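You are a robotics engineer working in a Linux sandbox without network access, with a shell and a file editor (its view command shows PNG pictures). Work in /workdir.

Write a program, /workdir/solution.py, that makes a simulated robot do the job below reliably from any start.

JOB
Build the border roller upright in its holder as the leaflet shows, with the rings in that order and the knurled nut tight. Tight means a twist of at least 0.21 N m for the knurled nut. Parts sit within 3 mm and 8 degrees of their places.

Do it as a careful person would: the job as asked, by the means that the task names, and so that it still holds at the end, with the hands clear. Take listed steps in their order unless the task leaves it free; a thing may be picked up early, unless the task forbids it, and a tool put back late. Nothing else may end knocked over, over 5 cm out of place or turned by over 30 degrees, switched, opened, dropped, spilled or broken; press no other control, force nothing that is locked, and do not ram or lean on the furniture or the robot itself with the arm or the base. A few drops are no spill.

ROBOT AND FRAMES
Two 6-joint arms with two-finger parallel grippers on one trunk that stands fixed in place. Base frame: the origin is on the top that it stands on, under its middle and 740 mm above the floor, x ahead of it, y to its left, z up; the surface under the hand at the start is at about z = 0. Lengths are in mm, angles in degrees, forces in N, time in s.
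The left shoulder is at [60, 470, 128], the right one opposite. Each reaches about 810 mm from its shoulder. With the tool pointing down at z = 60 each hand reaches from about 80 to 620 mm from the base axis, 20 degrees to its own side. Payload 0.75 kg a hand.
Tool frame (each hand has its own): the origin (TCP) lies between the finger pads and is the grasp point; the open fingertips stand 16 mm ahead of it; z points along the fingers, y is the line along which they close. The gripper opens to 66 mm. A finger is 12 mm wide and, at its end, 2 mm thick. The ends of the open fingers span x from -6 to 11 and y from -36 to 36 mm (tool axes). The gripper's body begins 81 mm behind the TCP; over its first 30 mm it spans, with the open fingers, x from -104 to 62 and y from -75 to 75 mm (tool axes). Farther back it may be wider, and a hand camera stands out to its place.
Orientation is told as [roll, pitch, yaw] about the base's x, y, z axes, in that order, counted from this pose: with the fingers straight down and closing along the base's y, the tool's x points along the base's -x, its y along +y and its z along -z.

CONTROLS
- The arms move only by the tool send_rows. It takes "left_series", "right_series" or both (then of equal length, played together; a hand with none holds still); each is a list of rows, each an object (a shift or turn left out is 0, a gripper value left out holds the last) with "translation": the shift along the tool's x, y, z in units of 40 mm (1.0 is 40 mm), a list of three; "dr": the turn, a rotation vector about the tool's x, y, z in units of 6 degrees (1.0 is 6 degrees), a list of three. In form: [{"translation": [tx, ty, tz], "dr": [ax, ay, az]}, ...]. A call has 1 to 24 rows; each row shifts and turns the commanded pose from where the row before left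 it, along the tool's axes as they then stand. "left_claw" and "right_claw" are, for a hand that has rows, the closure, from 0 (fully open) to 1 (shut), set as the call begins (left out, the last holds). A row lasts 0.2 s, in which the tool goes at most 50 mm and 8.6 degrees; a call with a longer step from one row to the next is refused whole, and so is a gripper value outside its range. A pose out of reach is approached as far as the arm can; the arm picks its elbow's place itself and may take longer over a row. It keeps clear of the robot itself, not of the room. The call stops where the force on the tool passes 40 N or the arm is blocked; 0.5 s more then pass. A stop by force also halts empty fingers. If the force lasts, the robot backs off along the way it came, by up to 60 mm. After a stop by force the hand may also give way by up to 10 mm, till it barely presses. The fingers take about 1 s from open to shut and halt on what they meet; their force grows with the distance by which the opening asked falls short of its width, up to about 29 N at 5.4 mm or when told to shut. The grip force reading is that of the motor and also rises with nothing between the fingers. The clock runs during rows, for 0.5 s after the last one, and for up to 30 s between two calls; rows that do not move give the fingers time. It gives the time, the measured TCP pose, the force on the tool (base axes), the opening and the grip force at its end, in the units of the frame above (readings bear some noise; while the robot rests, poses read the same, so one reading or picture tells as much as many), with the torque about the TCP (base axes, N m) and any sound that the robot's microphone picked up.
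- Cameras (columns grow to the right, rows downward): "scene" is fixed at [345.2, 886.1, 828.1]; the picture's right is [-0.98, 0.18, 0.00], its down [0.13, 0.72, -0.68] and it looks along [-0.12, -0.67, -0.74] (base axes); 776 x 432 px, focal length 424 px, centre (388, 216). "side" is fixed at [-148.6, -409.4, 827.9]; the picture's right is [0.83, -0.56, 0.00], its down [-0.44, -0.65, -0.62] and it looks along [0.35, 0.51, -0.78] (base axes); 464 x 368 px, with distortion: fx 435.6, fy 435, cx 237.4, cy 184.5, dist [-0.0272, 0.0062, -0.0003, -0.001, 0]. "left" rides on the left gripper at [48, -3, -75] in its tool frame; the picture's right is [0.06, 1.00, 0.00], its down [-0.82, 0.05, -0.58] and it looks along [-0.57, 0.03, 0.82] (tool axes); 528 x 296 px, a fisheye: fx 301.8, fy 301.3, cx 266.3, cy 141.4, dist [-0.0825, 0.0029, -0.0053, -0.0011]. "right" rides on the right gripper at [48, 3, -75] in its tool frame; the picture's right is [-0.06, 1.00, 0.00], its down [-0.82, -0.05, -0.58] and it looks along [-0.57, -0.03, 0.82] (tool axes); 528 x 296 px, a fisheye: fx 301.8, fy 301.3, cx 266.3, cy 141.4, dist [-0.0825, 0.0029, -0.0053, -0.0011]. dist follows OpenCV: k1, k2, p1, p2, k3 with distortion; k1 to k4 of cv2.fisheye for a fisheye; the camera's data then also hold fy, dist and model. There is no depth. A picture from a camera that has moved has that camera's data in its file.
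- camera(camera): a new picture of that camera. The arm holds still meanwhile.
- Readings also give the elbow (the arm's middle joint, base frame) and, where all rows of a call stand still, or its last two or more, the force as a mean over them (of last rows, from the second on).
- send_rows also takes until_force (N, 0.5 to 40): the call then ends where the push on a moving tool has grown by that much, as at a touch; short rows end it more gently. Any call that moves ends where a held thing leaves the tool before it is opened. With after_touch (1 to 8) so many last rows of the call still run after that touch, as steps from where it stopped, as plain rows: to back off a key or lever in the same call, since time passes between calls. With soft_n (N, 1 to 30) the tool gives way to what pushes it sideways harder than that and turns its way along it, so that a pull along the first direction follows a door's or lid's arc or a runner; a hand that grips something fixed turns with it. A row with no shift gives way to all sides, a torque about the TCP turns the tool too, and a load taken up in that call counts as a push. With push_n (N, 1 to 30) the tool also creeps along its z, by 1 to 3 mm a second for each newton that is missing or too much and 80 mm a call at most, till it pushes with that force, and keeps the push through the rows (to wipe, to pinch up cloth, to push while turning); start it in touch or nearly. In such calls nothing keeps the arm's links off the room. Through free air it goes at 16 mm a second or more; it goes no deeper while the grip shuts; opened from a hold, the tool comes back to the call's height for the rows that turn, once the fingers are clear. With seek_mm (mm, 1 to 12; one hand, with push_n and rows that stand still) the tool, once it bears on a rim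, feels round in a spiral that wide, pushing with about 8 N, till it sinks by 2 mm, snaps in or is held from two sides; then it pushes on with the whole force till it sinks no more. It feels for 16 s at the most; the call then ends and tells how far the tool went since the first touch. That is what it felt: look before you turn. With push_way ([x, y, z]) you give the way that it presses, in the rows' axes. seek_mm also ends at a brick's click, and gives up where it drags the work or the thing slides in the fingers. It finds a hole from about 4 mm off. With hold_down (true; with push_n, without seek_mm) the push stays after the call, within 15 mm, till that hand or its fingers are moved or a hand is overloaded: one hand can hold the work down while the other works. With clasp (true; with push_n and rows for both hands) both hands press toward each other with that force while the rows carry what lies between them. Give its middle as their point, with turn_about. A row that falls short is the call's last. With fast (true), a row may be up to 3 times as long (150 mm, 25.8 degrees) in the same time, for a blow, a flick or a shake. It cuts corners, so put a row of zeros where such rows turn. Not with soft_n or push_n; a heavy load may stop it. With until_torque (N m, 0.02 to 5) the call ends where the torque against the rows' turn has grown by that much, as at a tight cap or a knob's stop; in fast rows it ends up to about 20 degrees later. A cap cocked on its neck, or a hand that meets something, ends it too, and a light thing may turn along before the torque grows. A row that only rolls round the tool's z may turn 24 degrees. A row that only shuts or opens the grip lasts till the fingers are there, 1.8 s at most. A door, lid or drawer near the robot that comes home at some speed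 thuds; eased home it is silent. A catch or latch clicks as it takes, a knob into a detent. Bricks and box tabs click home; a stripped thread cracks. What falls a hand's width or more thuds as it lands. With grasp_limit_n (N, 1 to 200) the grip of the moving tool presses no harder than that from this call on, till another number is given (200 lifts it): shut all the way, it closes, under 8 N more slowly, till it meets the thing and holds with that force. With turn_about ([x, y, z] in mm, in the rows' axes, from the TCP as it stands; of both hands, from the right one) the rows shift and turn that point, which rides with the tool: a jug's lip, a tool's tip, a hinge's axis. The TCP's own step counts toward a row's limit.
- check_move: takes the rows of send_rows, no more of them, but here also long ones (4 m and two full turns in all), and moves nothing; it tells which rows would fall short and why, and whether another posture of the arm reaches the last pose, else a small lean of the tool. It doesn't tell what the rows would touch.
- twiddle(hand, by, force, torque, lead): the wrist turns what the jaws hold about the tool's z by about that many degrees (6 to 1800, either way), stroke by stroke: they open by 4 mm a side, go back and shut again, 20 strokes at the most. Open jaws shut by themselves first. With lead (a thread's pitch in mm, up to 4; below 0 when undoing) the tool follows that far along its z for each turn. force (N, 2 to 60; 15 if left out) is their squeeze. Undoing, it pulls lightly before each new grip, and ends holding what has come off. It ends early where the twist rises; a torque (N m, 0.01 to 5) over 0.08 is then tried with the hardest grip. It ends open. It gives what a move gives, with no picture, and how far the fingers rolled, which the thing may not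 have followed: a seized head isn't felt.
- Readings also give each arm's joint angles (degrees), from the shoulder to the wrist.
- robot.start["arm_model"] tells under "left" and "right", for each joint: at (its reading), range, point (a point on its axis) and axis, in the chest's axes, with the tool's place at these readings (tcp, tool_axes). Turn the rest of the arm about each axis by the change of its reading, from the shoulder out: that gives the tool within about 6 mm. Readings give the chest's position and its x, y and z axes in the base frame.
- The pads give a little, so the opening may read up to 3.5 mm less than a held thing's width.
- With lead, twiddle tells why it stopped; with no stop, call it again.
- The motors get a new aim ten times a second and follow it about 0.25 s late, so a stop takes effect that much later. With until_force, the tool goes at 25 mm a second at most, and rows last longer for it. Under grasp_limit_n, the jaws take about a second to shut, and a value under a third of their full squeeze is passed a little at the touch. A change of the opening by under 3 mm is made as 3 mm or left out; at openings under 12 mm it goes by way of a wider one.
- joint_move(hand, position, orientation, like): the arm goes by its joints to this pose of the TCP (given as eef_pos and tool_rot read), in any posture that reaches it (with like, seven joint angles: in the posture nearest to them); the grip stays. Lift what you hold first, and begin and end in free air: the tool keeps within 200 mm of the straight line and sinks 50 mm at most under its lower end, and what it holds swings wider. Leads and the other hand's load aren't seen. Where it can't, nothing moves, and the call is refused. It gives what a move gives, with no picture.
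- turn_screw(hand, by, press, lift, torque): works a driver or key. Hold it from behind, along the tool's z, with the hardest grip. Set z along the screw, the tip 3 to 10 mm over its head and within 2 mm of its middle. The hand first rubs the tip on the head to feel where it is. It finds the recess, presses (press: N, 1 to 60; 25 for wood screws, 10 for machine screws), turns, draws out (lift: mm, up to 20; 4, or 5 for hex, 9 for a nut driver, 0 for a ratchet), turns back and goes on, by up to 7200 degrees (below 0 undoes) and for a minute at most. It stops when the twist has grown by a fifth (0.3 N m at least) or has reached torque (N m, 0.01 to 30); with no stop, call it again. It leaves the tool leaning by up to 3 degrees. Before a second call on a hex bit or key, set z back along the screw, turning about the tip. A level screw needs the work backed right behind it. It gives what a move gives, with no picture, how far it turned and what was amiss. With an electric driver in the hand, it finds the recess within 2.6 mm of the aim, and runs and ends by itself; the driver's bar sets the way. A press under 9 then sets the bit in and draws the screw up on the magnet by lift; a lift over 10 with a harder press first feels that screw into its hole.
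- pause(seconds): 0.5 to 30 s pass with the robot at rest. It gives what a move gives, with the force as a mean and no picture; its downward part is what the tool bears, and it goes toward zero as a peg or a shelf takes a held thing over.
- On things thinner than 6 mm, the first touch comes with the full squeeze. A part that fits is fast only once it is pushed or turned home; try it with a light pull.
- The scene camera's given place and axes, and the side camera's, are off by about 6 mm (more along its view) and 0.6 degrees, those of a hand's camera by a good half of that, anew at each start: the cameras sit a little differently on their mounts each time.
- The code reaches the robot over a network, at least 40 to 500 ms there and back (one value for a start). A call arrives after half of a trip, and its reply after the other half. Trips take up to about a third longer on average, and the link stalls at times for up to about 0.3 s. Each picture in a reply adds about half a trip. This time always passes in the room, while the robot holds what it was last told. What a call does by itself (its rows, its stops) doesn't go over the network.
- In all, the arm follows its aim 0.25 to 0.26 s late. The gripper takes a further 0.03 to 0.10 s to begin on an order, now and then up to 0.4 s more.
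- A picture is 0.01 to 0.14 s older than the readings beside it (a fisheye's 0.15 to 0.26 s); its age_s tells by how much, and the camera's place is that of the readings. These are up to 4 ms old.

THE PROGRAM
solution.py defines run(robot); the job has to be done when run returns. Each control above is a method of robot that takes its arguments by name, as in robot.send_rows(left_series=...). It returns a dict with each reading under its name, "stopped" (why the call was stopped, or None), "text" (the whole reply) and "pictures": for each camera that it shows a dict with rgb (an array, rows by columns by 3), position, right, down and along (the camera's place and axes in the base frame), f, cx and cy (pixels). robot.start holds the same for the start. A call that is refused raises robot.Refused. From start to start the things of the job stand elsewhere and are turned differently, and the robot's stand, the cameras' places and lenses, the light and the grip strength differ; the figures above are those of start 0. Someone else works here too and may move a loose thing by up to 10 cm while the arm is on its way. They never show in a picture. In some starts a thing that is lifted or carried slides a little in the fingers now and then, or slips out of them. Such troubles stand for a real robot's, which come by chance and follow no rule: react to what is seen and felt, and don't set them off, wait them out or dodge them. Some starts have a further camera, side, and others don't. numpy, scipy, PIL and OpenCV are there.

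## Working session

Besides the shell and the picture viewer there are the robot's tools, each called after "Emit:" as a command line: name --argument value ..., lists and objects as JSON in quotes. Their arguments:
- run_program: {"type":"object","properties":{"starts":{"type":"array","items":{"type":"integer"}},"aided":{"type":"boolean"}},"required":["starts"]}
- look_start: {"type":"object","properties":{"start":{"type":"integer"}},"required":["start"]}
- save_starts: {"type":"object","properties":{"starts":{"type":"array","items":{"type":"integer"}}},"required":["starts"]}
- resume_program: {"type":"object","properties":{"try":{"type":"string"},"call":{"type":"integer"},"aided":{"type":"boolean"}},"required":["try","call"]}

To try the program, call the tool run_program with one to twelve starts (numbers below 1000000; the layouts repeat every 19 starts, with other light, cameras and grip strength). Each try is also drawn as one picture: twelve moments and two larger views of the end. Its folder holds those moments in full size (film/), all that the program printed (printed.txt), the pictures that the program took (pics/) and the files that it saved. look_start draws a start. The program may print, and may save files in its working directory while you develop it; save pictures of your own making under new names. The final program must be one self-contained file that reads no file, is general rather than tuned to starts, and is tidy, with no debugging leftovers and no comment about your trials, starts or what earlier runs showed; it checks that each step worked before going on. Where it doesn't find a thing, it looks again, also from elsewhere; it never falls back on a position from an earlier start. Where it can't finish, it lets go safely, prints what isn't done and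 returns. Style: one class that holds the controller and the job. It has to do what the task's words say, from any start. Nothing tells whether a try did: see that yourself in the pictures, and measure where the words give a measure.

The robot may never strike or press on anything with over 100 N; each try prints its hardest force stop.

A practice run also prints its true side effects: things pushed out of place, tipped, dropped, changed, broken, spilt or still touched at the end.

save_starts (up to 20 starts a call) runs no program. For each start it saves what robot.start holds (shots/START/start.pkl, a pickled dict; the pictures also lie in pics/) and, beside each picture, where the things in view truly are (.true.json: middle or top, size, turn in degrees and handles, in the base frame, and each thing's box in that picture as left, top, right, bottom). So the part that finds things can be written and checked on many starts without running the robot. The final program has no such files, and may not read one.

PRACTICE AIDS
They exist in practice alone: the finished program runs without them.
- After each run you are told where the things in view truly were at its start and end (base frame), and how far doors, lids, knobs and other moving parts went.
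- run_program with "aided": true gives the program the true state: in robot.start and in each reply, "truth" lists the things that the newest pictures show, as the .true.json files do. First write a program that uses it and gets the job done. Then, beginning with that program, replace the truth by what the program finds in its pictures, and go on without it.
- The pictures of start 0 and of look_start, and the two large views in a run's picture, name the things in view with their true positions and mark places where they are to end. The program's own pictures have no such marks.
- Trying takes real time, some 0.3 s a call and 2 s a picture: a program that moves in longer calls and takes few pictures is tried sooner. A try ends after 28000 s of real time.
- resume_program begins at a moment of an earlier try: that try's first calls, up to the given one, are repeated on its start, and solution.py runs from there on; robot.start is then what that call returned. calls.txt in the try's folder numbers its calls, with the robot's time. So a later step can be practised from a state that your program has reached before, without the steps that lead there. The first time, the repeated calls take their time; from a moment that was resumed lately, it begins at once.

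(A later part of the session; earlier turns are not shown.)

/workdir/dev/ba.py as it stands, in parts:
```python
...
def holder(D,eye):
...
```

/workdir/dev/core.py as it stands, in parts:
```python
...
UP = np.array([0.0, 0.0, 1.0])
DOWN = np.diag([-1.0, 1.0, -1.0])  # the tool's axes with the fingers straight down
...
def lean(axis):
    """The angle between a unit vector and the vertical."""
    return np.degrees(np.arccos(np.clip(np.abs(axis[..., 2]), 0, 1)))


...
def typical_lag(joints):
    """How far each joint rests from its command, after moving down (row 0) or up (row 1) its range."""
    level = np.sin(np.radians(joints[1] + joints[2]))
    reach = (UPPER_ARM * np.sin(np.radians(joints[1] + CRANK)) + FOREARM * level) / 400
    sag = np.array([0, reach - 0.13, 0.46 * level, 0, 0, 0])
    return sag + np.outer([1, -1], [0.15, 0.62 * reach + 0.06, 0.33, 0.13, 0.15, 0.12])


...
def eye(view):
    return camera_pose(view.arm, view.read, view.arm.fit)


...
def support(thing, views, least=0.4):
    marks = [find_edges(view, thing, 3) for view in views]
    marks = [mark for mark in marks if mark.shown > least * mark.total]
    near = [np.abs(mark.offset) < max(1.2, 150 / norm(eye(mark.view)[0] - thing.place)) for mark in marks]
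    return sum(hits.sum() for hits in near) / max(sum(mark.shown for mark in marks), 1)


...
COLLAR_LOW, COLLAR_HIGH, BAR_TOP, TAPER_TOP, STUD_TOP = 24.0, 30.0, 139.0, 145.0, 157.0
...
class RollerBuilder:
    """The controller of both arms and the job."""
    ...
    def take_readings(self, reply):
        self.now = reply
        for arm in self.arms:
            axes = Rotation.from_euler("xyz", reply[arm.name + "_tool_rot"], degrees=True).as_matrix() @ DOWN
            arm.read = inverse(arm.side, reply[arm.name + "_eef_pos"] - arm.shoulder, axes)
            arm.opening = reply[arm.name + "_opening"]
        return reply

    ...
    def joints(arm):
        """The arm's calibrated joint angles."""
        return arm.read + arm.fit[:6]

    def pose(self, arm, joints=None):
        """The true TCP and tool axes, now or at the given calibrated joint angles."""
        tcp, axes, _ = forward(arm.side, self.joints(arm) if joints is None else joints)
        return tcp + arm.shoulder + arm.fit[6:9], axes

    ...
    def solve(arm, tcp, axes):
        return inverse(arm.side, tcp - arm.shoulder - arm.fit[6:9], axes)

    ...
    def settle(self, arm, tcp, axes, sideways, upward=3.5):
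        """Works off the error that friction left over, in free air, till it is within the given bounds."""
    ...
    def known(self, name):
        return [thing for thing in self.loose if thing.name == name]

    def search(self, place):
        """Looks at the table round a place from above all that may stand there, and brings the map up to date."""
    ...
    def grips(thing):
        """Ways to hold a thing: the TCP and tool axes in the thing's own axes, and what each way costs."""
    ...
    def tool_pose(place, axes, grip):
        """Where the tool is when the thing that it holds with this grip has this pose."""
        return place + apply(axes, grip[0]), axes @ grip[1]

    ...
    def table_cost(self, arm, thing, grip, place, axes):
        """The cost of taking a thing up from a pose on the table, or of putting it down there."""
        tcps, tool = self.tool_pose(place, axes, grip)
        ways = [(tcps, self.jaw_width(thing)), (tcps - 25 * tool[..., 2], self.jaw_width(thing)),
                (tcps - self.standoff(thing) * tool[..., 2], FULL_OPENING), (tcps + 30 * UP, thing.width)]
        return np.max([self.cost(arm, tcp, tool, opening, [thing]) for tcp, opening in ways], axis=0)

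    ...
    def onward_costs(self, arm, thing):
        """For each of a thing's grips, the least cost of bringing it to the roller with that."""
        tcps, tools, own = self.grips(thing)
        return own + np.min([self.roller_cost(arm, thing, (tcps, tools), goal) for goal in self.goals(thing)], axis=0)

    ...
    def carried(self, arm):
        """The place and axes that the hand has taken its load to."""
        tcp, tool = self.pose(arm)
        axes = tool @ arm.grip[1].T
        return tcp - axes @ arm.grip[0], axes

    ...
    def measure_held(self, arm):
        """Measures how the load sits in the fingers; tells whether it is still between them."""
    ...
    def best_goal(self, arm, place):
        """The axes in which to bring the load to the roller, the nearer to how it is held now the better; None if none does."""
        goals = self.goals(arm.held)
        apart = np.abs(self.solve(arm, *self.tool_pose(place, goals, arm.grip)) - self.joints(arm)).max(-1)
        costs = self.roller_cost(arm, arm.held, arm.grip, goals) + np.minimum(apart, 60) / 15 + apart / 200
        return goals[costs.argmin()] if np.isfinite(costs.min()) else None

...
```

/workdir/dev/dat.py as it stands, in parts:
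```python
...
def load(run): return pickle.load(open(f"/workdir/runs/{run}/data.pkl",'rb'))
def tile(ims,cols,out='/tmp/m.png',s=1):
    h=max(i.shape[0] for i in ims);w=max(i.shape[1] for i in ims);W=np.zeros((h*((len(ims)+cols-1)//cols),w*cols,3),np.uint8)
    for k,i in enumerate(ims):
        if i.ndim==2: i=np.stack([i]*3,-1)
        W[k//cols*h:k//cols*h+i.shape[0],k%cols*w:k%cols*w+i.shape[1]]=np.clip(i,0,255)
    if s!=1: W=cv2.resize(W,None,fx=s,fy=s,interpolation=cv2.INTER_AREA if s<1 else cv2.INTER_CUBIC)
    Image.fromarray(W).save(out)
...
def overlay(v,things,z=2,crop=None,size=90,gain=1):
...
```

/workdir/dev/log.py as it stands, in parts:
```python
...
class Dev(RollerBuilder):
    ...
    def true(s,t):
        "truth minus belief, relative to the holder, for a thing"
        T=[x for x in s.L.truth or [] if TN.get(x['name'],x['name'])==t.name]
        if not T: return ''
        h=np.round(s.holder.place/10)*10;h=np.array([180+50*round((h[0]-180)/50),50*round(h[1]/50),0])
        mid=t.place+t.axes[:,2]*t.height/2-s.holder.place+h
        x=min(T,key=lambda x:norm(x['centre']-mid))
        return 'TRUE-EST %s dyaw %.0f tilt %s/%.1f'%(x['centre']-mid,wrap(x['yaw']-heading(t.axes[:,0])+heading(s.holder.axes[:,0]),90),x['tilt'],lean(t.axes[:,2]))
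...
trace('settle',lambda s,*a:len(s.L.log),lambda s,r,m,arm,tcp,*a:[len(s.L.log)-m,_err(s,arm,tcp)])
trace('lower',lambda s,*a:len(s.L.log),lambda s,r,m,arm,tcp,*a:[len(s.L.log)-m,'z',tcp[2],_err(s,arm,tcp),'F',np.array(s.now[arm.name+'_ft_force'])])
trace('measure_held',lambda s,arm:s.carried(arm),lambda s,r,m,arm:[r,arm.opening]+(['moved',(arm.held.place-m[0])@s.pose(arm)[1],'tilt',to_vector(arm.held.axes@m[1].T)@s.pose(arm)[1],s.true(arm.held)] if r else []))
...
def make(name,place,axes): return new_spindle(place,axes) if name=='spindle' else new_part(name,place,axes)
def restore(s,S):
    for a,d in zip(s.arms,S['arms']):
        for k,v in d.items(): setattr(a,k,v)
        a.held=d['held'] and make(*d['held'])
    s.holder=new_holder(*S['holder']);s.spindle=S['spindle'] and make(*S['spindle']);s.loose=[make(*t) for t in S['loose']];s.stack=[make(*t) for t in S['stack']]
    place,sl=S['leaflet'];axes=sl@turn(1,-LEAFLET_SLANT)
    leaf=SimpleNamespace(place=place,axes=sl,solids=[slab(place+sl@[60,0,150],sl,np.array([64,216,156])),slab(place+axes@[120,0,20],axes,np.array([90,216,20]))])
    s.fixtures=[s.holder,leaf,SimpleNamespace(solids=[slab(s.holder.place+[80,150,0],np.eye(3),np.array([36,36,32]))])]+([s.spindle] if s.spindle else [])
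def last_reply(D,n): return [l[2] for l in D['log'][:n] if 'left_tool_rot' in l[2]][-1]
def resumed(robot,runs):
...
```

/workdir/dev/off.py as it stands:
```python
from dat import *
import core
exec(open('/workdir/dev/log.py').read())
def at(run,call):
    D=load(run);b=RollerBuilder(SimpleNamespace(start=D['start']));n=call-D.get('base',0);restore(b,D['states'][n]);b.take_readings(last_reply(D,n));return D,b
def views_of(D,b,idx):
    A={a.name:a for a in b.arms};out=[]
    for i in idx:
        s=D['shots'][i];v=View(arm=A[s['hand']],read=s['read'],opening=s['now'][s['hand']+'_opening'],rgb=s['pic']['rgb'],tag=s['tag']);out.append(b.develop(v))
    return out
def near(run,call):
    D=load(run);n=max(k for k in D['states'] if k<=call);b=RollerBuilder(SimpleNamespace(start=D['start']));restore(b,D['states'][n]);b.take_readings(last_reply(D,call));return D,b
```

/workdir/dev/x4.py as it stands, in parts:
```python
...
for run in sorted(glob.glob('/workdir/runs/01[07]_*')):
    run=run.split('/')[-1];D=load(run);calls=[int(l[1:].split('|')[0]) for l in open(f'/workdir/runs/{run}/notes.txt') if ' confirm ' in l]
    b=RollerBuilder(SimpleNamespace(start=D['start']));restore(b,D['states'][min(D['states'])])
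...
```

View /workdir/runs/018_start37/film.png

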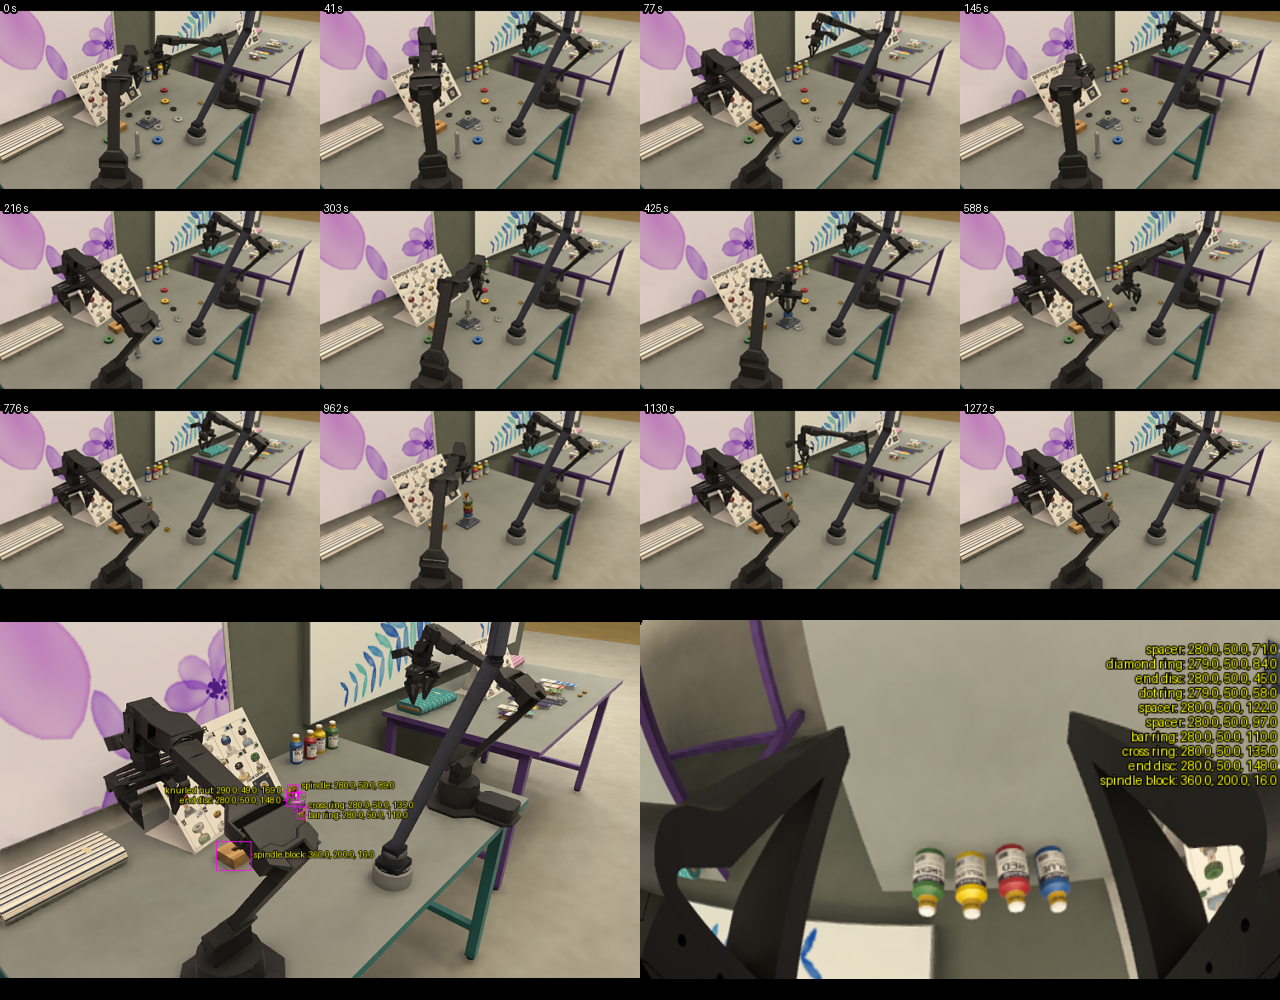

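```bash
cd /workdir/dev; cat > y6.py <<'E'
from off import *
import sys,re
for run in sys.argv[1:]:
    D=load(run);L=open(f'/workdir/runs/{run}/notes.txt').read()
    if '===== nut' not in L: continue
    L=L[L.index('===== nut'):]
    m=re.search(r'\[(\d+)\|(\d+)\] +measure_held True.*(TRUE.*)\n.*settle.*\n\[(\d+)\|\d+\] +hover True',re.sub(r'.*None stops so far.*\n','',L))
    if not m: continue
    n=int(m.group(4));_,b=at(run,n);a=[a for a in b.arms if a.held][0];top=b.spindle.place+STUD_TOP*UP
    print(run,a.name,b.holder.place[:2],m.group(3),'j',b.joints(a),'tilt',lean(b.carried(a)[1][:,2]).round(1))
    out=[]
    for i in range(n,n+12):
        o=D['log'][i-1][2];b.take_readings(o);out.append('%s F%s %.1f'%(b.carried(a)[0]-top,np.round(o[a.name+'_ft_force']).astype(int),a.opening))
    print('    ',' | '.join(out[:4]),'...',' | '.join(o.split('F')[0] for o in out[4:]))
E
python3 y6.py 018_start{25,29,31,32,33,34,35,36,37} 017_start{21,24,27}
```

```text
018_start25 right [327.3   1.3] TRUE-EST [-1.  -0.2 -0.1] dyaw -32 tilt 1/2.9 j [ 59.6  45.7  25.3   2.3 109.1 -89.5] tilt 0.2
     [-0.2 -0.6  6.8] F[-10 -17  -8] 30.4 | [ 0.6 -1.  -5. ] F[13 23  7] 30.4 | [ 0.5 -1.1 -5. ] F[14 22  8] 30.4 | [ 0.4 -1.3 -5. ] F[13 22 10] 30.4 ... [ 1.1 -1.8 -5.2]  | [ 1.2 -2.3 -5.2]  | [ 1.2 -1.7 -5.4]  | [-1.1 -1.9 -4.8]  | [ 0.2 -0.8 -5.1]  | [ 1.  -2.2 -5. ]  | [ 0.8 -2.  -4.7]  | [ 0.7 -2.1 -2. ] 
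018_start29 left [325.2   3.1] TRUE-EST [-0.2  0.   0.3] dyaw 11 tilt 1/0.3 j [ 60.7  47.4  25.   -0.5 109.9 151.4] tilt 0.9
     [-0.  -0.6 -3.3] F[  6 -11   4] 30.7 | [ 0.1 -0.1 -5.6] F[ 11 -22   6] 30.7 | [-0.1  0.1 -5.6] F[ 12 -22   7] 30.7 | [-0.3  2.  -4.4] F[ -8  14 -13] 30.7 ... [-0.4  2.9 -1.5]  | [-0.8  3.6 -3.5]  | [ 0.9  3.6 -5. ]  | [ 1.9  3.6 -4.7]  | [ 1.9  3.4 -4.1]  | [ 1.9  1.6 -4.6]  | [ 1.5  1.5 -4.5]  | [ 1.9  1.4 -2.1] 
018_start31 right [339.2 -95.8] TRUE-EST [1.9 0.1 1.5] dyaw -43 tilt 0/0.4 j [  53.1   21.7   67.5    0.    91.3 -127.3] tilt 0.1
     [-0.5 -0.1  5.3] F[ -8 -11  -6] 31.1 | [ 0.  -0.1 -2.8] F[10 13  5] 31.1 | [-0.4 -0.  -5.6] F[ 7 12  4] 31.1 | [-0.4 -0.3 -6.8] F[10 12  6] 31.1 ... [-0.5 -0.6 -6.8]  | [-0.2 -0.8 -6.9]  | [-0.1 -1.4 -7.2]  | [-0.5 -1.5 -7.3]  | [-0.7 -1.4 -7.6]  | [-1.  -1.6 -7.7]  | [-1.2 -1.5 -7.7]  | [-1.2 -1.5 -7.7] 
018_start32 left [337.2 101.2] TRUE-EST [-0.4 -2.2  1.8] dyaw 11 tilt 1/1.4 j [ 52.8  20.2  70.    0.6  89.4 142.7] tilt 0.1
     [ 0.2 -0.2  3.6] F[ 1 -1  3] 30.6 | [ 0.6 -0.5 -7.2] F[ 5 -6 12] 30.6 | [ 0.8 -0.8 -7.4] F[ 5 -6 13] 30.6 | [ 1.2 -1.6 -7.7] F[0 0 7] 30.6 ... [ 2.  -2.2 -8. ]  | [ 1.9 -3.  -8. ]  | [ 0.5 -3.7 -8.3]  | [-0.6 -3.7 -8.7]  | [-1.2 -2.3 -9.2]  | [-1.  -0.9 -9.4]  | [-1.1 -0.3 -9.4]  | [ -1.5  -0.8 -10.8] 
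018_start33 right [278.7 -53.2] TRUE-EST [ 0.8  0.5 -0. ] dyaw -34 tilt 1/0.4 j [  62.    24.5   63.3    0.8   93.6 -147. ] tilt 0.2
     [0.2 0.5 5.6] F[ -6 -14  -6] 30.6 | [-0.4  0.5 -3. ] F[ 7 14  4] 30.6 | [-0.1  0.1 -5.6] F[ 7 14  4] 30.6 | [-0.  -0.  -5.6] F[ 7 13  6] 30.6 ... [ 0.   0.9 -5.8]  | [ 0.5  1.  -5.8]  | [ 1.2  0.5 -6. ]  | [ 1.  -0.3 -6.1]  | [ 0.6 -0.4 -6.3]  | [ 0.3 -0.4 -6.3]  | [-0.  -0.6 -6.3]  | [-0.1 -0.9 -6.4] 
018_start34 left [230.8  51.2] TRUE-EST [-0.5 -0.3  0.3] dyaw 19 tilt 1/1.3 j [ 68.   19.1  71.3  -0.5  90.  128.7] tilt 0.2
     [0.6 0.5 7.3] F[  4 -11   0] 30.7 | [ 0.4  0.3 -5.9] F[1 0 6] 30.5 | [ 0.5  0.3 -6. ] F[ 3 -3  9] 30.5 | [ 1.2 -0.3 -6.1] F[-1  3  2] 30.5 ... [ 1.3 -1.3 -6.1]  | [ 0.2 -1.5 -6.4]  | [-0.1 -1.6 -6.7]  | [ 0.3 -1.4 -6.8]  | [ 0.2 -1.6 -6.9]  | [-0.5 -1.8 -7. ]  | [-0.6 -1.8 -7. ]  | [-0.2 -1.6 -7. ] 
018_start35 left [276.6  51.4] TRUE-EST [-1.3  0.4 -0. ] dyaw 2 tilt 1/0.6 j [63.4 22.4 66.4 -1.4 90.5 63.3] tilt 0.0
     [0.2 0.6 6.9] F[ 1 -2 -6] 30.8 | [ 0.1  0.1 -5.7] F[ 1 -1  7] 30.8 | [ 1.5  0.  -5.9] F[ 4 -6 11] 30.8 | [-0.  -1.9 -6. ] F[ 2 -4  8] 30.8 ... [-1.3 -2.2 -6.1]  | [-2.1 -1.9 -6.4]  | [-1.7 -0.9 -6.6]  | [-1.6 -0.2 -7.1]  | [-2.2 -0.5 -7.1]  | [-2.  -0.1 -7. ]  | [ -2.    1.3 -10.7]  | [-0.9  1.1 -9.1] 
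018_start36 right [333.   -0.1] TRUE-EST [-0.7  0.8 -0.4] dyaw 27 tilt 0/1.8 j [ 58.9  46.   25.6   2.2 108.5 -90.3] tilt 0.3
     [ 0.1 -0.4  5.3] F[-11 -18  -8] 30.4 | [-0.2 -0.3 -5.3] F[16 25  7] 30.4 | [-0.3 -0.5 -5.3] F[14 22 10] 30.4 | [-0.  -0.6 -5.3] F[ -2  -5 -10] 30.4 ... [ 0.4 -1.3 -5.3]  | [-0.2 -1.9 -5.4]  | [-1.6 -1.9 -4.7]  | [-1.   0.3 -5.2]  | [-0.3 -1.5 -5.1]  | [-1.7 -0.3 -2.8]  | [-1.5  0.8 -4.1]  | [-0.2 -1.2 -9.3] 
018_start37 left [275.9  51.5] TRUE-EST [-0.7 -0.7  1. ] dyaw -7 tilt 1/1.0 j [ 62.7  23.3  64.9   0.4  91.8 152.7] tilt 0.2
     [-0.5 -0.1  6.2] F[-8 14 -6] 30.7 | [-0.6 -4.2 -3.4] F[ 2 -3  7] 30.7 | [-0.8 -4.3 -5. ] F[  4 -10  12] 30.7 | [-0.9 -4.5 -6.7] F[ 5 -9 12] 30.7 ... [-0.7 -4.5 -9. ]  | [-0.3 -4.4 -9.3]  | [-1.7 -5.3 -8.9]  | [-1.6 -3.2 -9. ]  | [ 4.7 -1.2 -9.3]  | [  1.   -2.3 -10.3]  | [  1.8  -1.6 -10.8]  | [  2.1  -1.1 -10.9] 
017_start21 left [283.   99.2] TRUE-EST [ 1.2  0.7 -2.1] dyaw -0 tilt 0/0.5 j [58.8 14.5 78.7 -0.2 87.2 88.5] tilt 0.3
     [-0.1  0.8  6.7] F[ 2 -2 -3] 31.1 | [-0.1 -3.2 -3.9] F[ 1 -2 10] 31.4 | [ 0.  -3.3 -4. ] F[ 5 -7 14] 31.4 | [ 0.1 -3.5 -4.2] F[ 5 -7 16] 31.4 ... [-0.2 -2.  -4.8]  | [ 0.4 -1.5 -5.3]  | [ 0.6 -1.5 -5.9]  | [ 1.3 -1.7 -6.4]  | [ 2.1 -2.  -6.6]  | [ 1.6 -3.1 -6.7]  | [ 0.9 -2.  -9.6]  | [  0.3  -2.1 -11.8] 
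017_start24 left [280.7  51.8] TRUE-EST [ 0.3 -1.5  0. ] dyaw -43 tilt 1/1.1 j [ 61.9  22.5  66.3   0.2  91.3 152.7] tilt 0.1
     [0.3 0.3 5.9] F[-6 12 -6] 31.0 | [ 0.7 -0.2 -5.3] F[ 3 -3 10] 31.0 | [ 1.  -1.3 -5.4] F[ 4 -6 13] 31.0 | [ 0.2 -0.8 -5.7] F[ 5 -8 14] 31.0 ... [-0.   0.5 -5.7]  | [-1.3  1.2 -6.1]  | [-1.3  2.3 -6. ]  | [ 0.   2.  -6.2]  | [ 0.7  1.4 -6.4]  | [ 0.3  0.2 -6.8]  | [ 0.2 -0.3 -6.8]  | [  0.4   0.1 -10.9] 
017_start27 right [333.1   1.4] TRUE-EST [-0.5  0.1 -0.9] dyaw 3 tilt 1/1.6 j [ 60.4  46.5  24.7  -0.9 108.9 -90.2] tilt 0.2
     [-1.5 -0.3  6.3] F[12 20  4] 31.2 | [ 0.  -0.6 -4.5] F[14 25  6] 31.2 | [-0.1 -0.8 -4.5] F[13 24  6] 31.2 | [-0.2 -1.  -4.5] F[12 23  8] 31.2 ... [-0.7 -2.2 -4.3]  | [-1.4 -1.4 -4.6]  | [-1.8 -1.2 -4.7]  | [-1.5 -1.4 -4.8]  | [-1.6 -1.  -4.8]  | [-1.3 -0.6 -4.8]  | [-0.9 -0.7 -4.7]  | [ 0.7 -1.  -3.6] 
```

```bash
cd /workdir/dev; cat > y7.py <<'E'
from off import *
import sys,re
np.set_printoptions(precision=2)
for run in sys.argv[1:]:
    D=load(run);L=open(f'/workdir/runs/{run}/notes.txt').read()
    L=L[L.index('===== nut'):]
    n=int(re.search(r'\[(\d+)\|\d+\] +hover True',L).group(1));_,b=at(run,n);a=[a for a in b.arms if a.held][0];top=b.spindle.place+STUD_TOP*UP
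    print(run,'rising',a.rising,'extra',a.extra_lag.ravel(),'typ',typical_lag(a.read).ravel())
    ax=b.best_goal(a,top);g=b.solve(a,*b.tool_pose(top-6*UP,ax,a.grip));h=b.solve(a,*b.tool_pose(top+6*UP,ax,a.grip))
    print('  way',g-h,'read-aim',a.read-a.aim)
    for i in range(n-3,n+3):
        o=D['log'][i-1][2]
        if 'left_tool_rot' not in o: continue
        b.take_readings(o);print('   ',i,D['log'][i-1][0],b.joints(a)-(h if i<=n else g),np.round(o[a.name+'_ft_force']),o[a.name+'_torque'])
E
python3 y7.py 018_start37 017_start21 017_start24 018_start35
```

```text
018_start37 rising [1 1 0 1 1 0] extra [-0.37  0.41 -0.21  0.13  0.07 -0.22 -0.36  0.45 -0.46  0.17 -0.09 -0.41] typ [ 0.15  1.84  0.79  0.13  0.15  0.12 -0.15  0.26  0.13 -0.13 -0.15 -0.12]
  way [ 0.   -0.03  2.35 -0.   -2.31 -0.02] read-aim [-0.46  0.69  0.6  -0.03 -0.25 -0.17]
    463 send_rows [-0.05 -0.96  1.67 -0.65 -1.43  0.22] [ 10. -17.   3.] [0.18, 0.15, -0.04]
    464 send_rows [-0.04 -0.99  1.75 -0.65 -1.48  0.23] [  9. -16.   4.] [0.23, 0.19, -0.02]
    466 send_rows [ 0.16 -0.07  0.06 -0.2  -0.04 -0.18] [-8. 14. -6.] [-0.23, -0.2, 0.01]
    467 send_rows [ 0.17  0.29 -0.97  0.29  0.1   0.13] [ 2. -3.  7.] [-0.15, -0.13, 0.01]
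    468 send_rows [ 0.19  0.29 -0.66  0.29 -0.2   0.15] [  4. -10.  12.] [0.33, 0.11, -0.07]
017_start21 rising [1 0 1 0 0 0] extra [ 0.12  0.48 -0.09 -0.07  0.43  0.45  0.12  0.43 -0.37 -0.04  0.18  0.23] typ [ 0.15  1.68  0.79  0.13  0.15  0.12 -0.15  0.22  0.13 -0.13 -0.15 -0.12]
  way [ 0.    0.18  2.03 -0.   -2.22  0.  ] read-aim [-0.02  2.21 -0.33  0.06  0.71  0.57]
    547 send_rows [-0.06  0.07 -0.19 -0.11 -0.15 -0.01] [ 0. -2. -4.] [0.12, 0.27, 0.0]
    548 send_rows [-0.09  0.02 -0.16 -0.12  0.36 -0.05] [  8. -12.   2.] [-0.05, 0.01, -0.03]
    549 send_rows [-0.08 -0.03 -0.06 -0.12  0.32 -0.14] [ 4. -6. -1.] [0.01, 0.13, 0.06]
    550 send_rows [ 0.02  0.02 -0.15 -0.12  0.36 -0.14] [ 2. -2. -3.] [-0.09, 0.01, 0.02]
    551 send_rows [ 0.28  0.07 -0.5  -0.1  -0.15  0.25] [ 1. -2. 10.] [0.16, -0.08, -0.03]
    552 send_rows [ 0.27  0.01 -0.4  -0.1  -0.3   0.24] [ 5. -7. 14.] [0.37, 0.07, -0.02]
017_start24 rising [1 1 0 0 1 1] extra [-0.2  -0.73  1.43  0.12 -0.85  0.07 -0.12 -0.68  1.19  0.25 -1.04  0.15] typ [ 0.15  1.83  0.79  0.13  0.15  0.12 -0.15  0.26  0.13 -0.13 -0.15 -0.12]
  way [ 0.   -0.    2.3  -0.   -2.29 -0.  ] read-aim [-0.31 -0.44  2.26  0.3  -1.17  0.16]
    574 send_rows [-0.45 -1.43  2.25  0.87 -1.53 -0.53] [  7. -14.   3.] [0.16, 0.2, -0.03]
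    576 send_rows [-0.23 -0.19  0.28  0.35 -0.09  0.17] [-6. 12. -6.] [-0.27, -0.05, -0.01]
    577 send_rows [-0.1  -0.05  0.11  0.12 -0.07  0.29] [-6. 12. -6.] [-0.29, -0.08, -0.03]
    578 send_rows [-0.08  0.25 -0.53  0.03  0.44  0.04] [ 3. -3. 10.] [0.31, 0.17, 0.01]
    579 send_rows [-0.03  0.19 -0.41 -0.01  0.02  0.08] [ 4. -6. 13.] [0.31, 0.19, 0.01]
018_start35 rising [1 0 0 0 1 1] extra [-0.45  0.01  0.32  0.04  0.22 -0.16 -0.3  -0.11  0.03  0.14  0.09 -0.39] typ [ 0.15  1.83  0.79  0.13  0.15  0.12 -0.15  0.26  0.13 -0.13 -0.15 -0.12]
  way [ 0.    0.    2.29 -0.   -2.29  0.06] read-aim [-0.47  1.71  1.12  0.08 -0.04 -0.56]
    503 send_rows [-0.15  0.05 -0.21  0.08  0.26 -0.28] [  7. -15.   4.] [0.19, 0.23, 0.01]
    504 send_rows [-0.13 -0.02  0.23  0.13 -0.44 -0.25] [  8. -17.   3.] [0.18, 0.08, -0.02]
    505 send_rows [-0.07 -0.14  0.05  0.04  0.05 -0.3 ] [ 1. -2. -6.] [-0.21, -0.14, -0.04]
    506 send_rows [ 0.07 -0.22  0.29 -0.19 -0.33 -0.13] [ 1. -1.  7.] [0.27, 0.26, -0.03]
    507 send_rows [-0.01 -0.22  0.35 -0.33 -0.56 -0.1 ] [ 4. -6. 11.] [0.33, 0.2, 0.02]
```

```bash
cd /workdir/dev; cat > y8.py <<'E'
from off import *
import sys,re
np.set_printoptions(precision=1)
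for run in sys.argv[1:]:
    D=load(run);print(run)
    for n in sorted(D['states']):
        S=D['states'][n]
        if not any(a['held'] for a in S['arms']): continue
        _,b=at(run,n);a=[a for a in b.arms if a.held][0]
        print('  ',n,a.name[0],a.held.name[:6],'mean',a.extra_lag.mean(0),'band',(typical_lag(a.read)+a.extra_lag)[0]-(typical_lag(a.read)+a.extra_lag)[1],'j6 %.0f'%a.read[5])
        if a.held.name=='nut': break
E
python3 y8.py 018_start37 017_start24 018_start35
```

```text
018_start37
   150 l spindl mean [ 0.   0.4 -0.3 -0.   0.2  0. ] band [0.2 1.7 0.9 0.3 0.4 0.5] j6 152
   180 l end di mean [-0.   0.6 -0.8 -0.   0.5  0.2] band [0.2 1.6 0.8 0.3 0.2 0.4] j6 52
   205 l blue r mean [-0.1  0.3 -0.3  0.1  0.1  0.2] band [0.1 1.6 0.8 0.3 0.3 0.4] j6 -147
   235 l spacer mean [-0.   0.2 -0.1  0.2 -0.1  0.1] band [0.2 1.4 1.  0.2 0.5 0.4] j6 2
   265 r red ri mean [ 0.   0.4 -0.3 -0.   0.   0. ] band [0.3 1.7 0.8 0.5 0.3 0.5] j6 152
   296 l spacer mean [-0.1  0.4  0.   0.1 -0.  -0.1] band [0.3 1.5 0.7 0.2 0.2 0.4] j6 93
   327 r yellow mean [ 0.1  0.5 -0.7  0.1  0.5 -0.1] band [0.5 1.7 1.1 0.3 0.4 0.5] j6 -154
   355 r spacer mean [-0.1 -0.   0.   0.3 -0.1  0. ] band [0.3 1.8 0.6 0.4 0.3 0.3] j6 -135
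   384 l green  mean [ 0.1  0.3 -0.1 -0.  -0.2  0.3] band [0.4 1.4 0.9 0.1 0.4 0.6] j6 122
   417 l end di mean [-0.   0.6 -0.6  0.3  0.   0.1] band [0.4 1.4 0.8 0.2 0.2 0.4] j6 -114
   466 l nut mean [-0.4  0.4 -0.3  0.2 -0.  -0.3] band [0.3 1.5 0.9 0.2 0.5 0.4] j6 152
017_start24
   153 l spindl mean [ 0.  -0.1  0.6 -0.1 -0.5 -0.1] band [0.3 1.7 0.7 0.2 0.4 0.2] j6 61
   189 l end di mean [-0.  -0.4  0.9 -0.  -0.5 -0. ] band [0.2 1.5 0.8 0.2 0.6 0.2] j6 -43
   222 l blue r mean [ 0.  -0.5  1.1 -0.1 -0.9  0. ] band [0.2 1.5 0.7 0.2 0.5 0.2] j6 94
   253 l spacer mean [-0.  -0.5  1.1  0.2 -0.6  0. ] band [0.3 1.3 0.8 0.4 0.5 0.5] j6 -49
   292 r red ri mean [ 0.1 -0.7  1.6 -0.1 -0.9  0.2] band [0.3 1.7 1.  0.3 0.5 0.4] j6 -150
   307 r red ri mean [ 0.1  0.3  0.5  0.1 -0.3 -0. ] band [0.3 1.8 1.  0.3 0.3 0.5] j6 -149
   346 l spacer mean [ 0.2 -0.6  0.9 -0.1 -0.7  0.2] band [0.2 1.4 1.1 0.3 0.4 0.2] j6 95
   379 r yellow mean [ 0.2  0.2  0.2 -0.2 -0.2 -0. ] band [0.2 2.1 1.2 0.4 0.6 0.6] j6 145
   416 l spacer mean [ 0.  -0.5  1.2 -0.  -0.7  0.1] band [ 0.1  1.5  1.5  0.3  0.6 -0.1] j6 1
   447 l green  mean [ 0.2 -0.9  2.   0.  -1.4 -0. ] band [0.2 1.3 0.7 0.4 0.4 0.3] j6 93
   490 r end di mean [ 0.1 -0.3  1.2 -0.  -1.2  0.1] band [0.3 1.9 0.7 0.4 0.6 0.7] j6 -140
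   577 l nut mean [-0.2 -0.7  1.3  0.2 -0.9  0.1] band [0.2 1.5 0.9 0.1 0.5 0.2] j6 152
018_start35
   155 l spindl mean [-0.1  0.2  0.3  0.1 -0.1 -0.1] band [0.2 1.7 0.9 0.4 0.5 0.3] j6 64
   187 r end di mean [ 0.1 -0.4  1.4 -0.  -1.   0.1] band [0.3 1.9 1.4 0.3 0.5 0.6] j6 -151
   237 l blue r mean [-0.3 -0.3  0.6  0.1 -0.3 -0.2] band [0.2 1.6 1.  0.5 0.5 0.4] j6 -45
   266 l spacer mean [-0.2  0.   0.1  0.2  0.  -0.3] band [0.1 1.5 1.  0.3 0.6 0.4] j6 -27
   299 r red ri mean [ 0.1 -0.4  1.4  0.1 -0.7  0.2] band [0.4 1.8 1.  0.3 0.3 0.3] j6 -146
   331 l spacer mean [-0.  -0.1  0.5  0.  -0.3 -0.4] band [0.  1.5 0.9 0.2 0.4 0.6] j6 -88
   359 r yellow mean [ 0.1 -0.3  1.  -0.  -0.7  0.1] band [0.2 1.9 1.  0.3 0.3 0.4] j6 -146
   391 r spacer mean [ 0.1 -0.1  1.4  0.  -0.9  0.1] band [0.2 1.9 1.3 0.4 0.5 0.4] j6 -7
   425 l green  mean [-0.2 -0.2  0.5  0.1 -0.3 -0.1] band [0.1 1.5 0.7 0.2 0.2 0.5] j6 -134
   457 r end di mean [ 0.1 -0.5  1.5  0.1 -1.   0.2] band [0.4 1.8 1.4 0.3 0.3 0.3] j6 -139
   505 l nut mean [-0.4 -0.1  0.2  0.1  0.2 -0.3] band [0.1 1.7 0.9 0.2 0.4 0.5] j6 63
```

```bash
cd /workdir/dev; python3 - <<'E'
from off import *
D,b=at('018_start28',456);nut=b.known('nut')[0];print(b.holder.place,[a.fit for a in b.arms])
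for a in b.arms:
    g=b.grips(nut);print(a.name,'pick',b.table_cost(a,nut,g[:2],nut.place,nut.axes).min(),'onward',b.onward_costs(a,nut).min(),b.solve(a,b.holder.place+(167+6+17.5)*UP,DOWN),b.solve(a,b.holder.place+(175)*UP,DOWN))
print(D['start']['arm_model']['left']['range'])
E
cd ../runs; grep -h measure_held 018*/notes.txt | python3 -c "
import sys,re
for l in sys.stdin:
    m=re.search(r'moved \[(.*?)\] tilt \[(.*?)\]',l)
    if not m: print(l.strip());continue
    a=[float(x) for x in m.group(1).split()];t=[float(x) for x in m.group(2).split()]
    if abs(a[0])>3.2 or abs(a[2])>3.5 or abs(t[1])>4: print(l.strip()[:150])
"
```

```text
[334.2   0.4   0. ] [array([ 0.2,  0.2, -0.2, -0.5, -0.9,  1.8,  0.1,  0.4, -0.4,  2. ,  0.3,  1.5, -0.1,  0.2,  0.1]), array([ 0.4, -0. , -0.3, -0.5, -1.4,  4. , -0.1, -0.4, -0.3, -1.4,  1.2,  2.2,  0.2, -0.1,  0.1])]
left pick inf onward inf [ 59.7  48.7  20.   -0.  111.3  59.7] [ 59.7  44.9  30.3  -0.  104.8  59.7]
right pick 0.30374999999999003 onward inf [ 59.8  49.7  18.    0.  112.3  59.8] [ 59.8  45.4  29.4   0.  105.2  59.8]
[[-175.0, 175.0], [-104.0, 70.0], [0.0, 0.0], [2.0, 178.0], [-175.0, 175.0], [-105.0, 126.0], [-175.0, 175.0]]
[146|40]   measure_held True 13.70 moved [-6.4 -2.9 -4.5] tilt [-0.  -1.6 -1.2] TRUE-EST [-0.1  0.2 -6.2] dyaw -21 tilt 89/89.8
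[150|41]    measure_held True 13.70 moved [ 0.3  0.1 -4.7] tilt [ 0.1 -0.4 -0. ] TRUE-EST [ 6.2  1.3 -5.7] dyaw 0 tilt 1/1.1
[492|91]    measure_held True 30.40 moved [ 0.6 -0.3  5.4] tilt [ 0.1  2.6 -0. ] TRUE-EST [-1.  -0.2 -0.1] dyaw -32 tilt 1/2.9
[144|40]   measure_held True 13.60 moved [11.3 -0.7  2.6] tilt [0.  1.2 0. ] TRUE-EST [10.4  7.1 -2.7] dyaw 1 tilt 1/0.9
[147|41]    measure_held True 13.60 moved [-4.  -4.5 -1.2] tilt [ 1.3 -1.4  0.8] TRUE-EST [-3.  -2.2  1.8] dyaw 0 tilt 1/2.3
[143|40]   measure_held True 13.70 moved [ 4.  -0.4 -0.4] tilt [-17.    1.1 -88.4] TRUE-EST [-1.4 -0.4  1.9] dyaw -0 tilt 0/1.5
[267|59]    measure_held True 36.40 moved [-1.1  0.1  4.7] tilt [ 0.   0.6 -3.7] TRUE-EST [ 0.1  0.  -0.5] dyaw 0 tilt 1/0.5
[145|40]   measure_held True 13.40 moved [-1.  -0.3 -4.5] tilt [ 0.5 -0.8  0.2] TRUE-EST [ 1.5 -0.6 -3.2] dyaw 0 tilt 0/1.0
```

```bash
cd /workdir/dev; cat > y9.py <<'E'
from off import *
import sys,re
ims=[]
for run in sys.argv[1:]:
    D=load(run);L=open(f'/workdir/runs/{run}/notes.txt').read();L=L[:L.index('===== end disc')]
    ms=re.findall(r'\[(\d+)\|(\d+)\] +measure_held True (.*)',L);n=int(re.search(r'\[(\d+)\|\d+\] +hover True',L).group(1))
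    _,b=at(run,n);a=[a for a in b.arms if a.held][0]
    for c,k,txt in ms:
        k=int(k)-1;v=views_of(D,b,[k])[0];b.take_readings(D['shots'][k]['now']);keep=a.grip
        if int(c)<n-4 or (c,str(k+1),txt)!=ms[-1]: a.grip=D['shots'][k+1]['held'][1]
        a.held.place,a.held.axes=b.carried(a);a.grip=keep
        print(run,k,'%.2f'%support(a.held,[v]),txt)
        ims.append(overlay(v,[a.held],1.3))
tile(ims,2)
E
python3 y9.py 018_start{25,28,29,31,32,33,34,35,36,37} | cut -c1-150
```

```text
018_start25 39 0.63 13.70 moved [-6.4 -2.9 -4.5] tilt [-0.  -1.6 -1.2] TRUE-EST [-0.1  0.2 -6.2] dyaw -21 tilt 89/89.8
018_start25 40 0.56 13.70 moved [ 0.3  0.1 -4.7] tilt [ 0.1 -0.4 -0. ] TRUE-EST [ 6.2  1.3 -5.7] dyaw 0 tilt 1/1.1
018_start25 41 0.11 13.70 moved [ 2.5 -1.7  0.1] tilt [ 0.6 -2.1  0.8] TRUE-EST [ 0.8  1.1 -4.6] dyaw -1 tilt 3/2.0
018_start28 39 0.77 13.50 moved [ 1.1 -0.6 -1.4] tilt [-16.2   0.9 -88.1] TRUE-EST [ 0.8 -0.4 -0.6] dyaw -0 tilt 1/1.6
018_start28 40 0.79 13.50 moved [ 0.3  0.2 -2.1] tilt [-0.1  0.1 -0. ] TRUE-EST [ 0.9  0.6 -2.3] dyaw -1 tilt 1/0.2
018_start29 39 0.77 13.80 moved [ 1.3  0.3 -1. ] tilt [ 0.   0.7 -0.1] TRUE-EST [ 0.7 -1.5 -0.3] dyaw -0 tilt 1/1.3
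018_start29 40 0.74 13.80 moved [-1.4  0.5 -0.7] tilt [-0.2 -1.9  0.1] TRUE-EST [ 0.3  0.7 -1.1] dyaw -0 tilt 1/2.1
018_start31 39 0.00 13.60 moved [11.3 -0.7  2.6] tilt [0.  1.2 0. ] TRUE-EST [10.4  7.1 -2.7] dyaw 1 tilt 1/0.9
018_start31 40 0.71 13.60 moved [-4.  -4.5 -1.2] tilt [ 1.3 -1.4  0.8] TRUE-EST [-3.  -2.2  1.8] dyaw 0 tilt 1/2.3
018_start32 39 0.80 13.70 moved [ 0.6 -0.9 -0.8] tilt [0.4 0.2 0. ] TRUE-EST [-0.5 -0.2  0.1] dyaw 0 tilt 0/0.1
018_start32 40 0.88 13.70 moved [-0.3  0.7 -1.3] tilt [-0.7 -0.8 -0. ] TRUE-EST [ 0.4 -0.  -1.2] dyaw -1 tilt 1/1.3
018_start33 39 0.76 13.70 moved [ 4.  -0.4 -0.4] tilt [-17.    1.1 -88.4] TRUE-EST [-1.4 -0.4  1.9] dyaw -0 tilt 0/1.5Traceback (most recent call last):
  File "/workdir/dev/y9.py", line 10, in <module>
    if int(c)<n-4 or (c,str(k+1),txt)!=ms[-1]: a.grip=D['shots'][k+1]['held'][1]
                                                      ~~~~~~~~~~~~~~~~~~~~~~~^^^
TypeError: 'NoneType' object is not subscriptable
```

```bash
cd /workdir/dev; cat > mh.py <<'E'
from off import *
import sys,re
def held_shots(run,name=None):
    D=load(run)
    for k,s in enumerate(D['shots']):
        if s['held'] and (name is None or s['held'][0]==name) and s['now'][s['hand']+'_opening']<60:
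            b=RollerBuilder(SimpleNamespace(start=D['start']));restore(b,D['states'][max(n for n in D['states'] if n<=s['call'])]);b.take_readings(s['now'])
            a=[a for a in b.arms if a.name==s['hand']][0];a.held=make(s['held'][0],np.zeros(3),np.eye(3));a.grip=s['held'][1]
            v=views_of(D,b,[k])[0];b.look=lambda arm,v=v:v;b.L=SimpleNamespace(truth=s['truth'])
            yield k,b,a,v
if __name__=='__main__':
    ims=[]
    for run in sys.argv[1:]:
        for k,b,a,v in held_shots(run,'spindle'):
            p=b.carried(a);b.measure_held(a);t=a.held;tool=b.pose(a)[1]
            print(run,k,'%.2f'%support(t,[v]),'pitch %.0f'%lean((t.axes.T@tool)[:,2]),'moved',(t.place-p[0])@tool,Dev.true(b,t))
            ims.append(overlay(v,[t],1.2))
    tile(ims,3)
E
python3 mh.py 018_start{25,28,29,31,33}
```

```text
018_start25 39 0.63 pitch 41 moved [-6.2 -2.8 -4.4] TRUE-EST [-0.1  0.2 -6.2] dyaw -21 tilt 89/89.8
018_start25 40 0.56 pitch 41 moved [ 1.2  0.5 -4.7] TRUE-EST [ 6.2  1.3 -5.7] dyaw 0 tilt 1/1.1
018_start25 41 0.48 pitch 44 moved [ 2.2 -1.4  0.4] TRUE-EST [ 0.8  1.1 -4.6] dyaw -1 tilt 3/2.0
018_start28 39 0.77 pitch 11 moved [ 1.2 -0.7 -1.1] TRUE-EST [ 0.8 -0.4 -0.6] dyaw -0 tilt 1/1.6
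018_start28 40 0.79 pitch 11 moved [ 0.3  0.1 -2.2] TRUE-EST [ 0.9  0.6 -2.3] dyaw -1 tilt 1/0.2
018_start29 39 0.77 pitch 11 moved [ 1.3  0.5 -0.5] TRUE-EST [ 0.7 -1.5 -0.3] dyaw -0 tilt 1/1.3
018_start29 40 0.74 pitch 9 moved [-1.8  0.2 -0.8] TRUE-EST [ 0.3  0.7 -1.1] dyaw -0 tilt 1/2.1
018_start31 39 0.34 pitch 29 moved [11.2 -0.5  2.8] TRUE-EST [10.4  7.1 -2.7] dyaw 1 tilt 1/0.9
018_start31 40 0.71 pitch 32 moved [-4.3 -4.4 -1.2] TRUE-EST [-3.  -2.2  1.8] dyaw 0 tilt 1/2.3
018_start33 39 0.76 pitch 12 moved [ 3.9 -0.7  0.2] TRUE-EST [-1.4 -0.4  1.9] dyaw -0 tilt 0/1.5
018_start33 40 0.82 pitch 11 moved [-2.7  0.4  0.3] TRUE-EST [ 1.1  0.8 -0.7] dyaw -0 tilt 1/0.5
```

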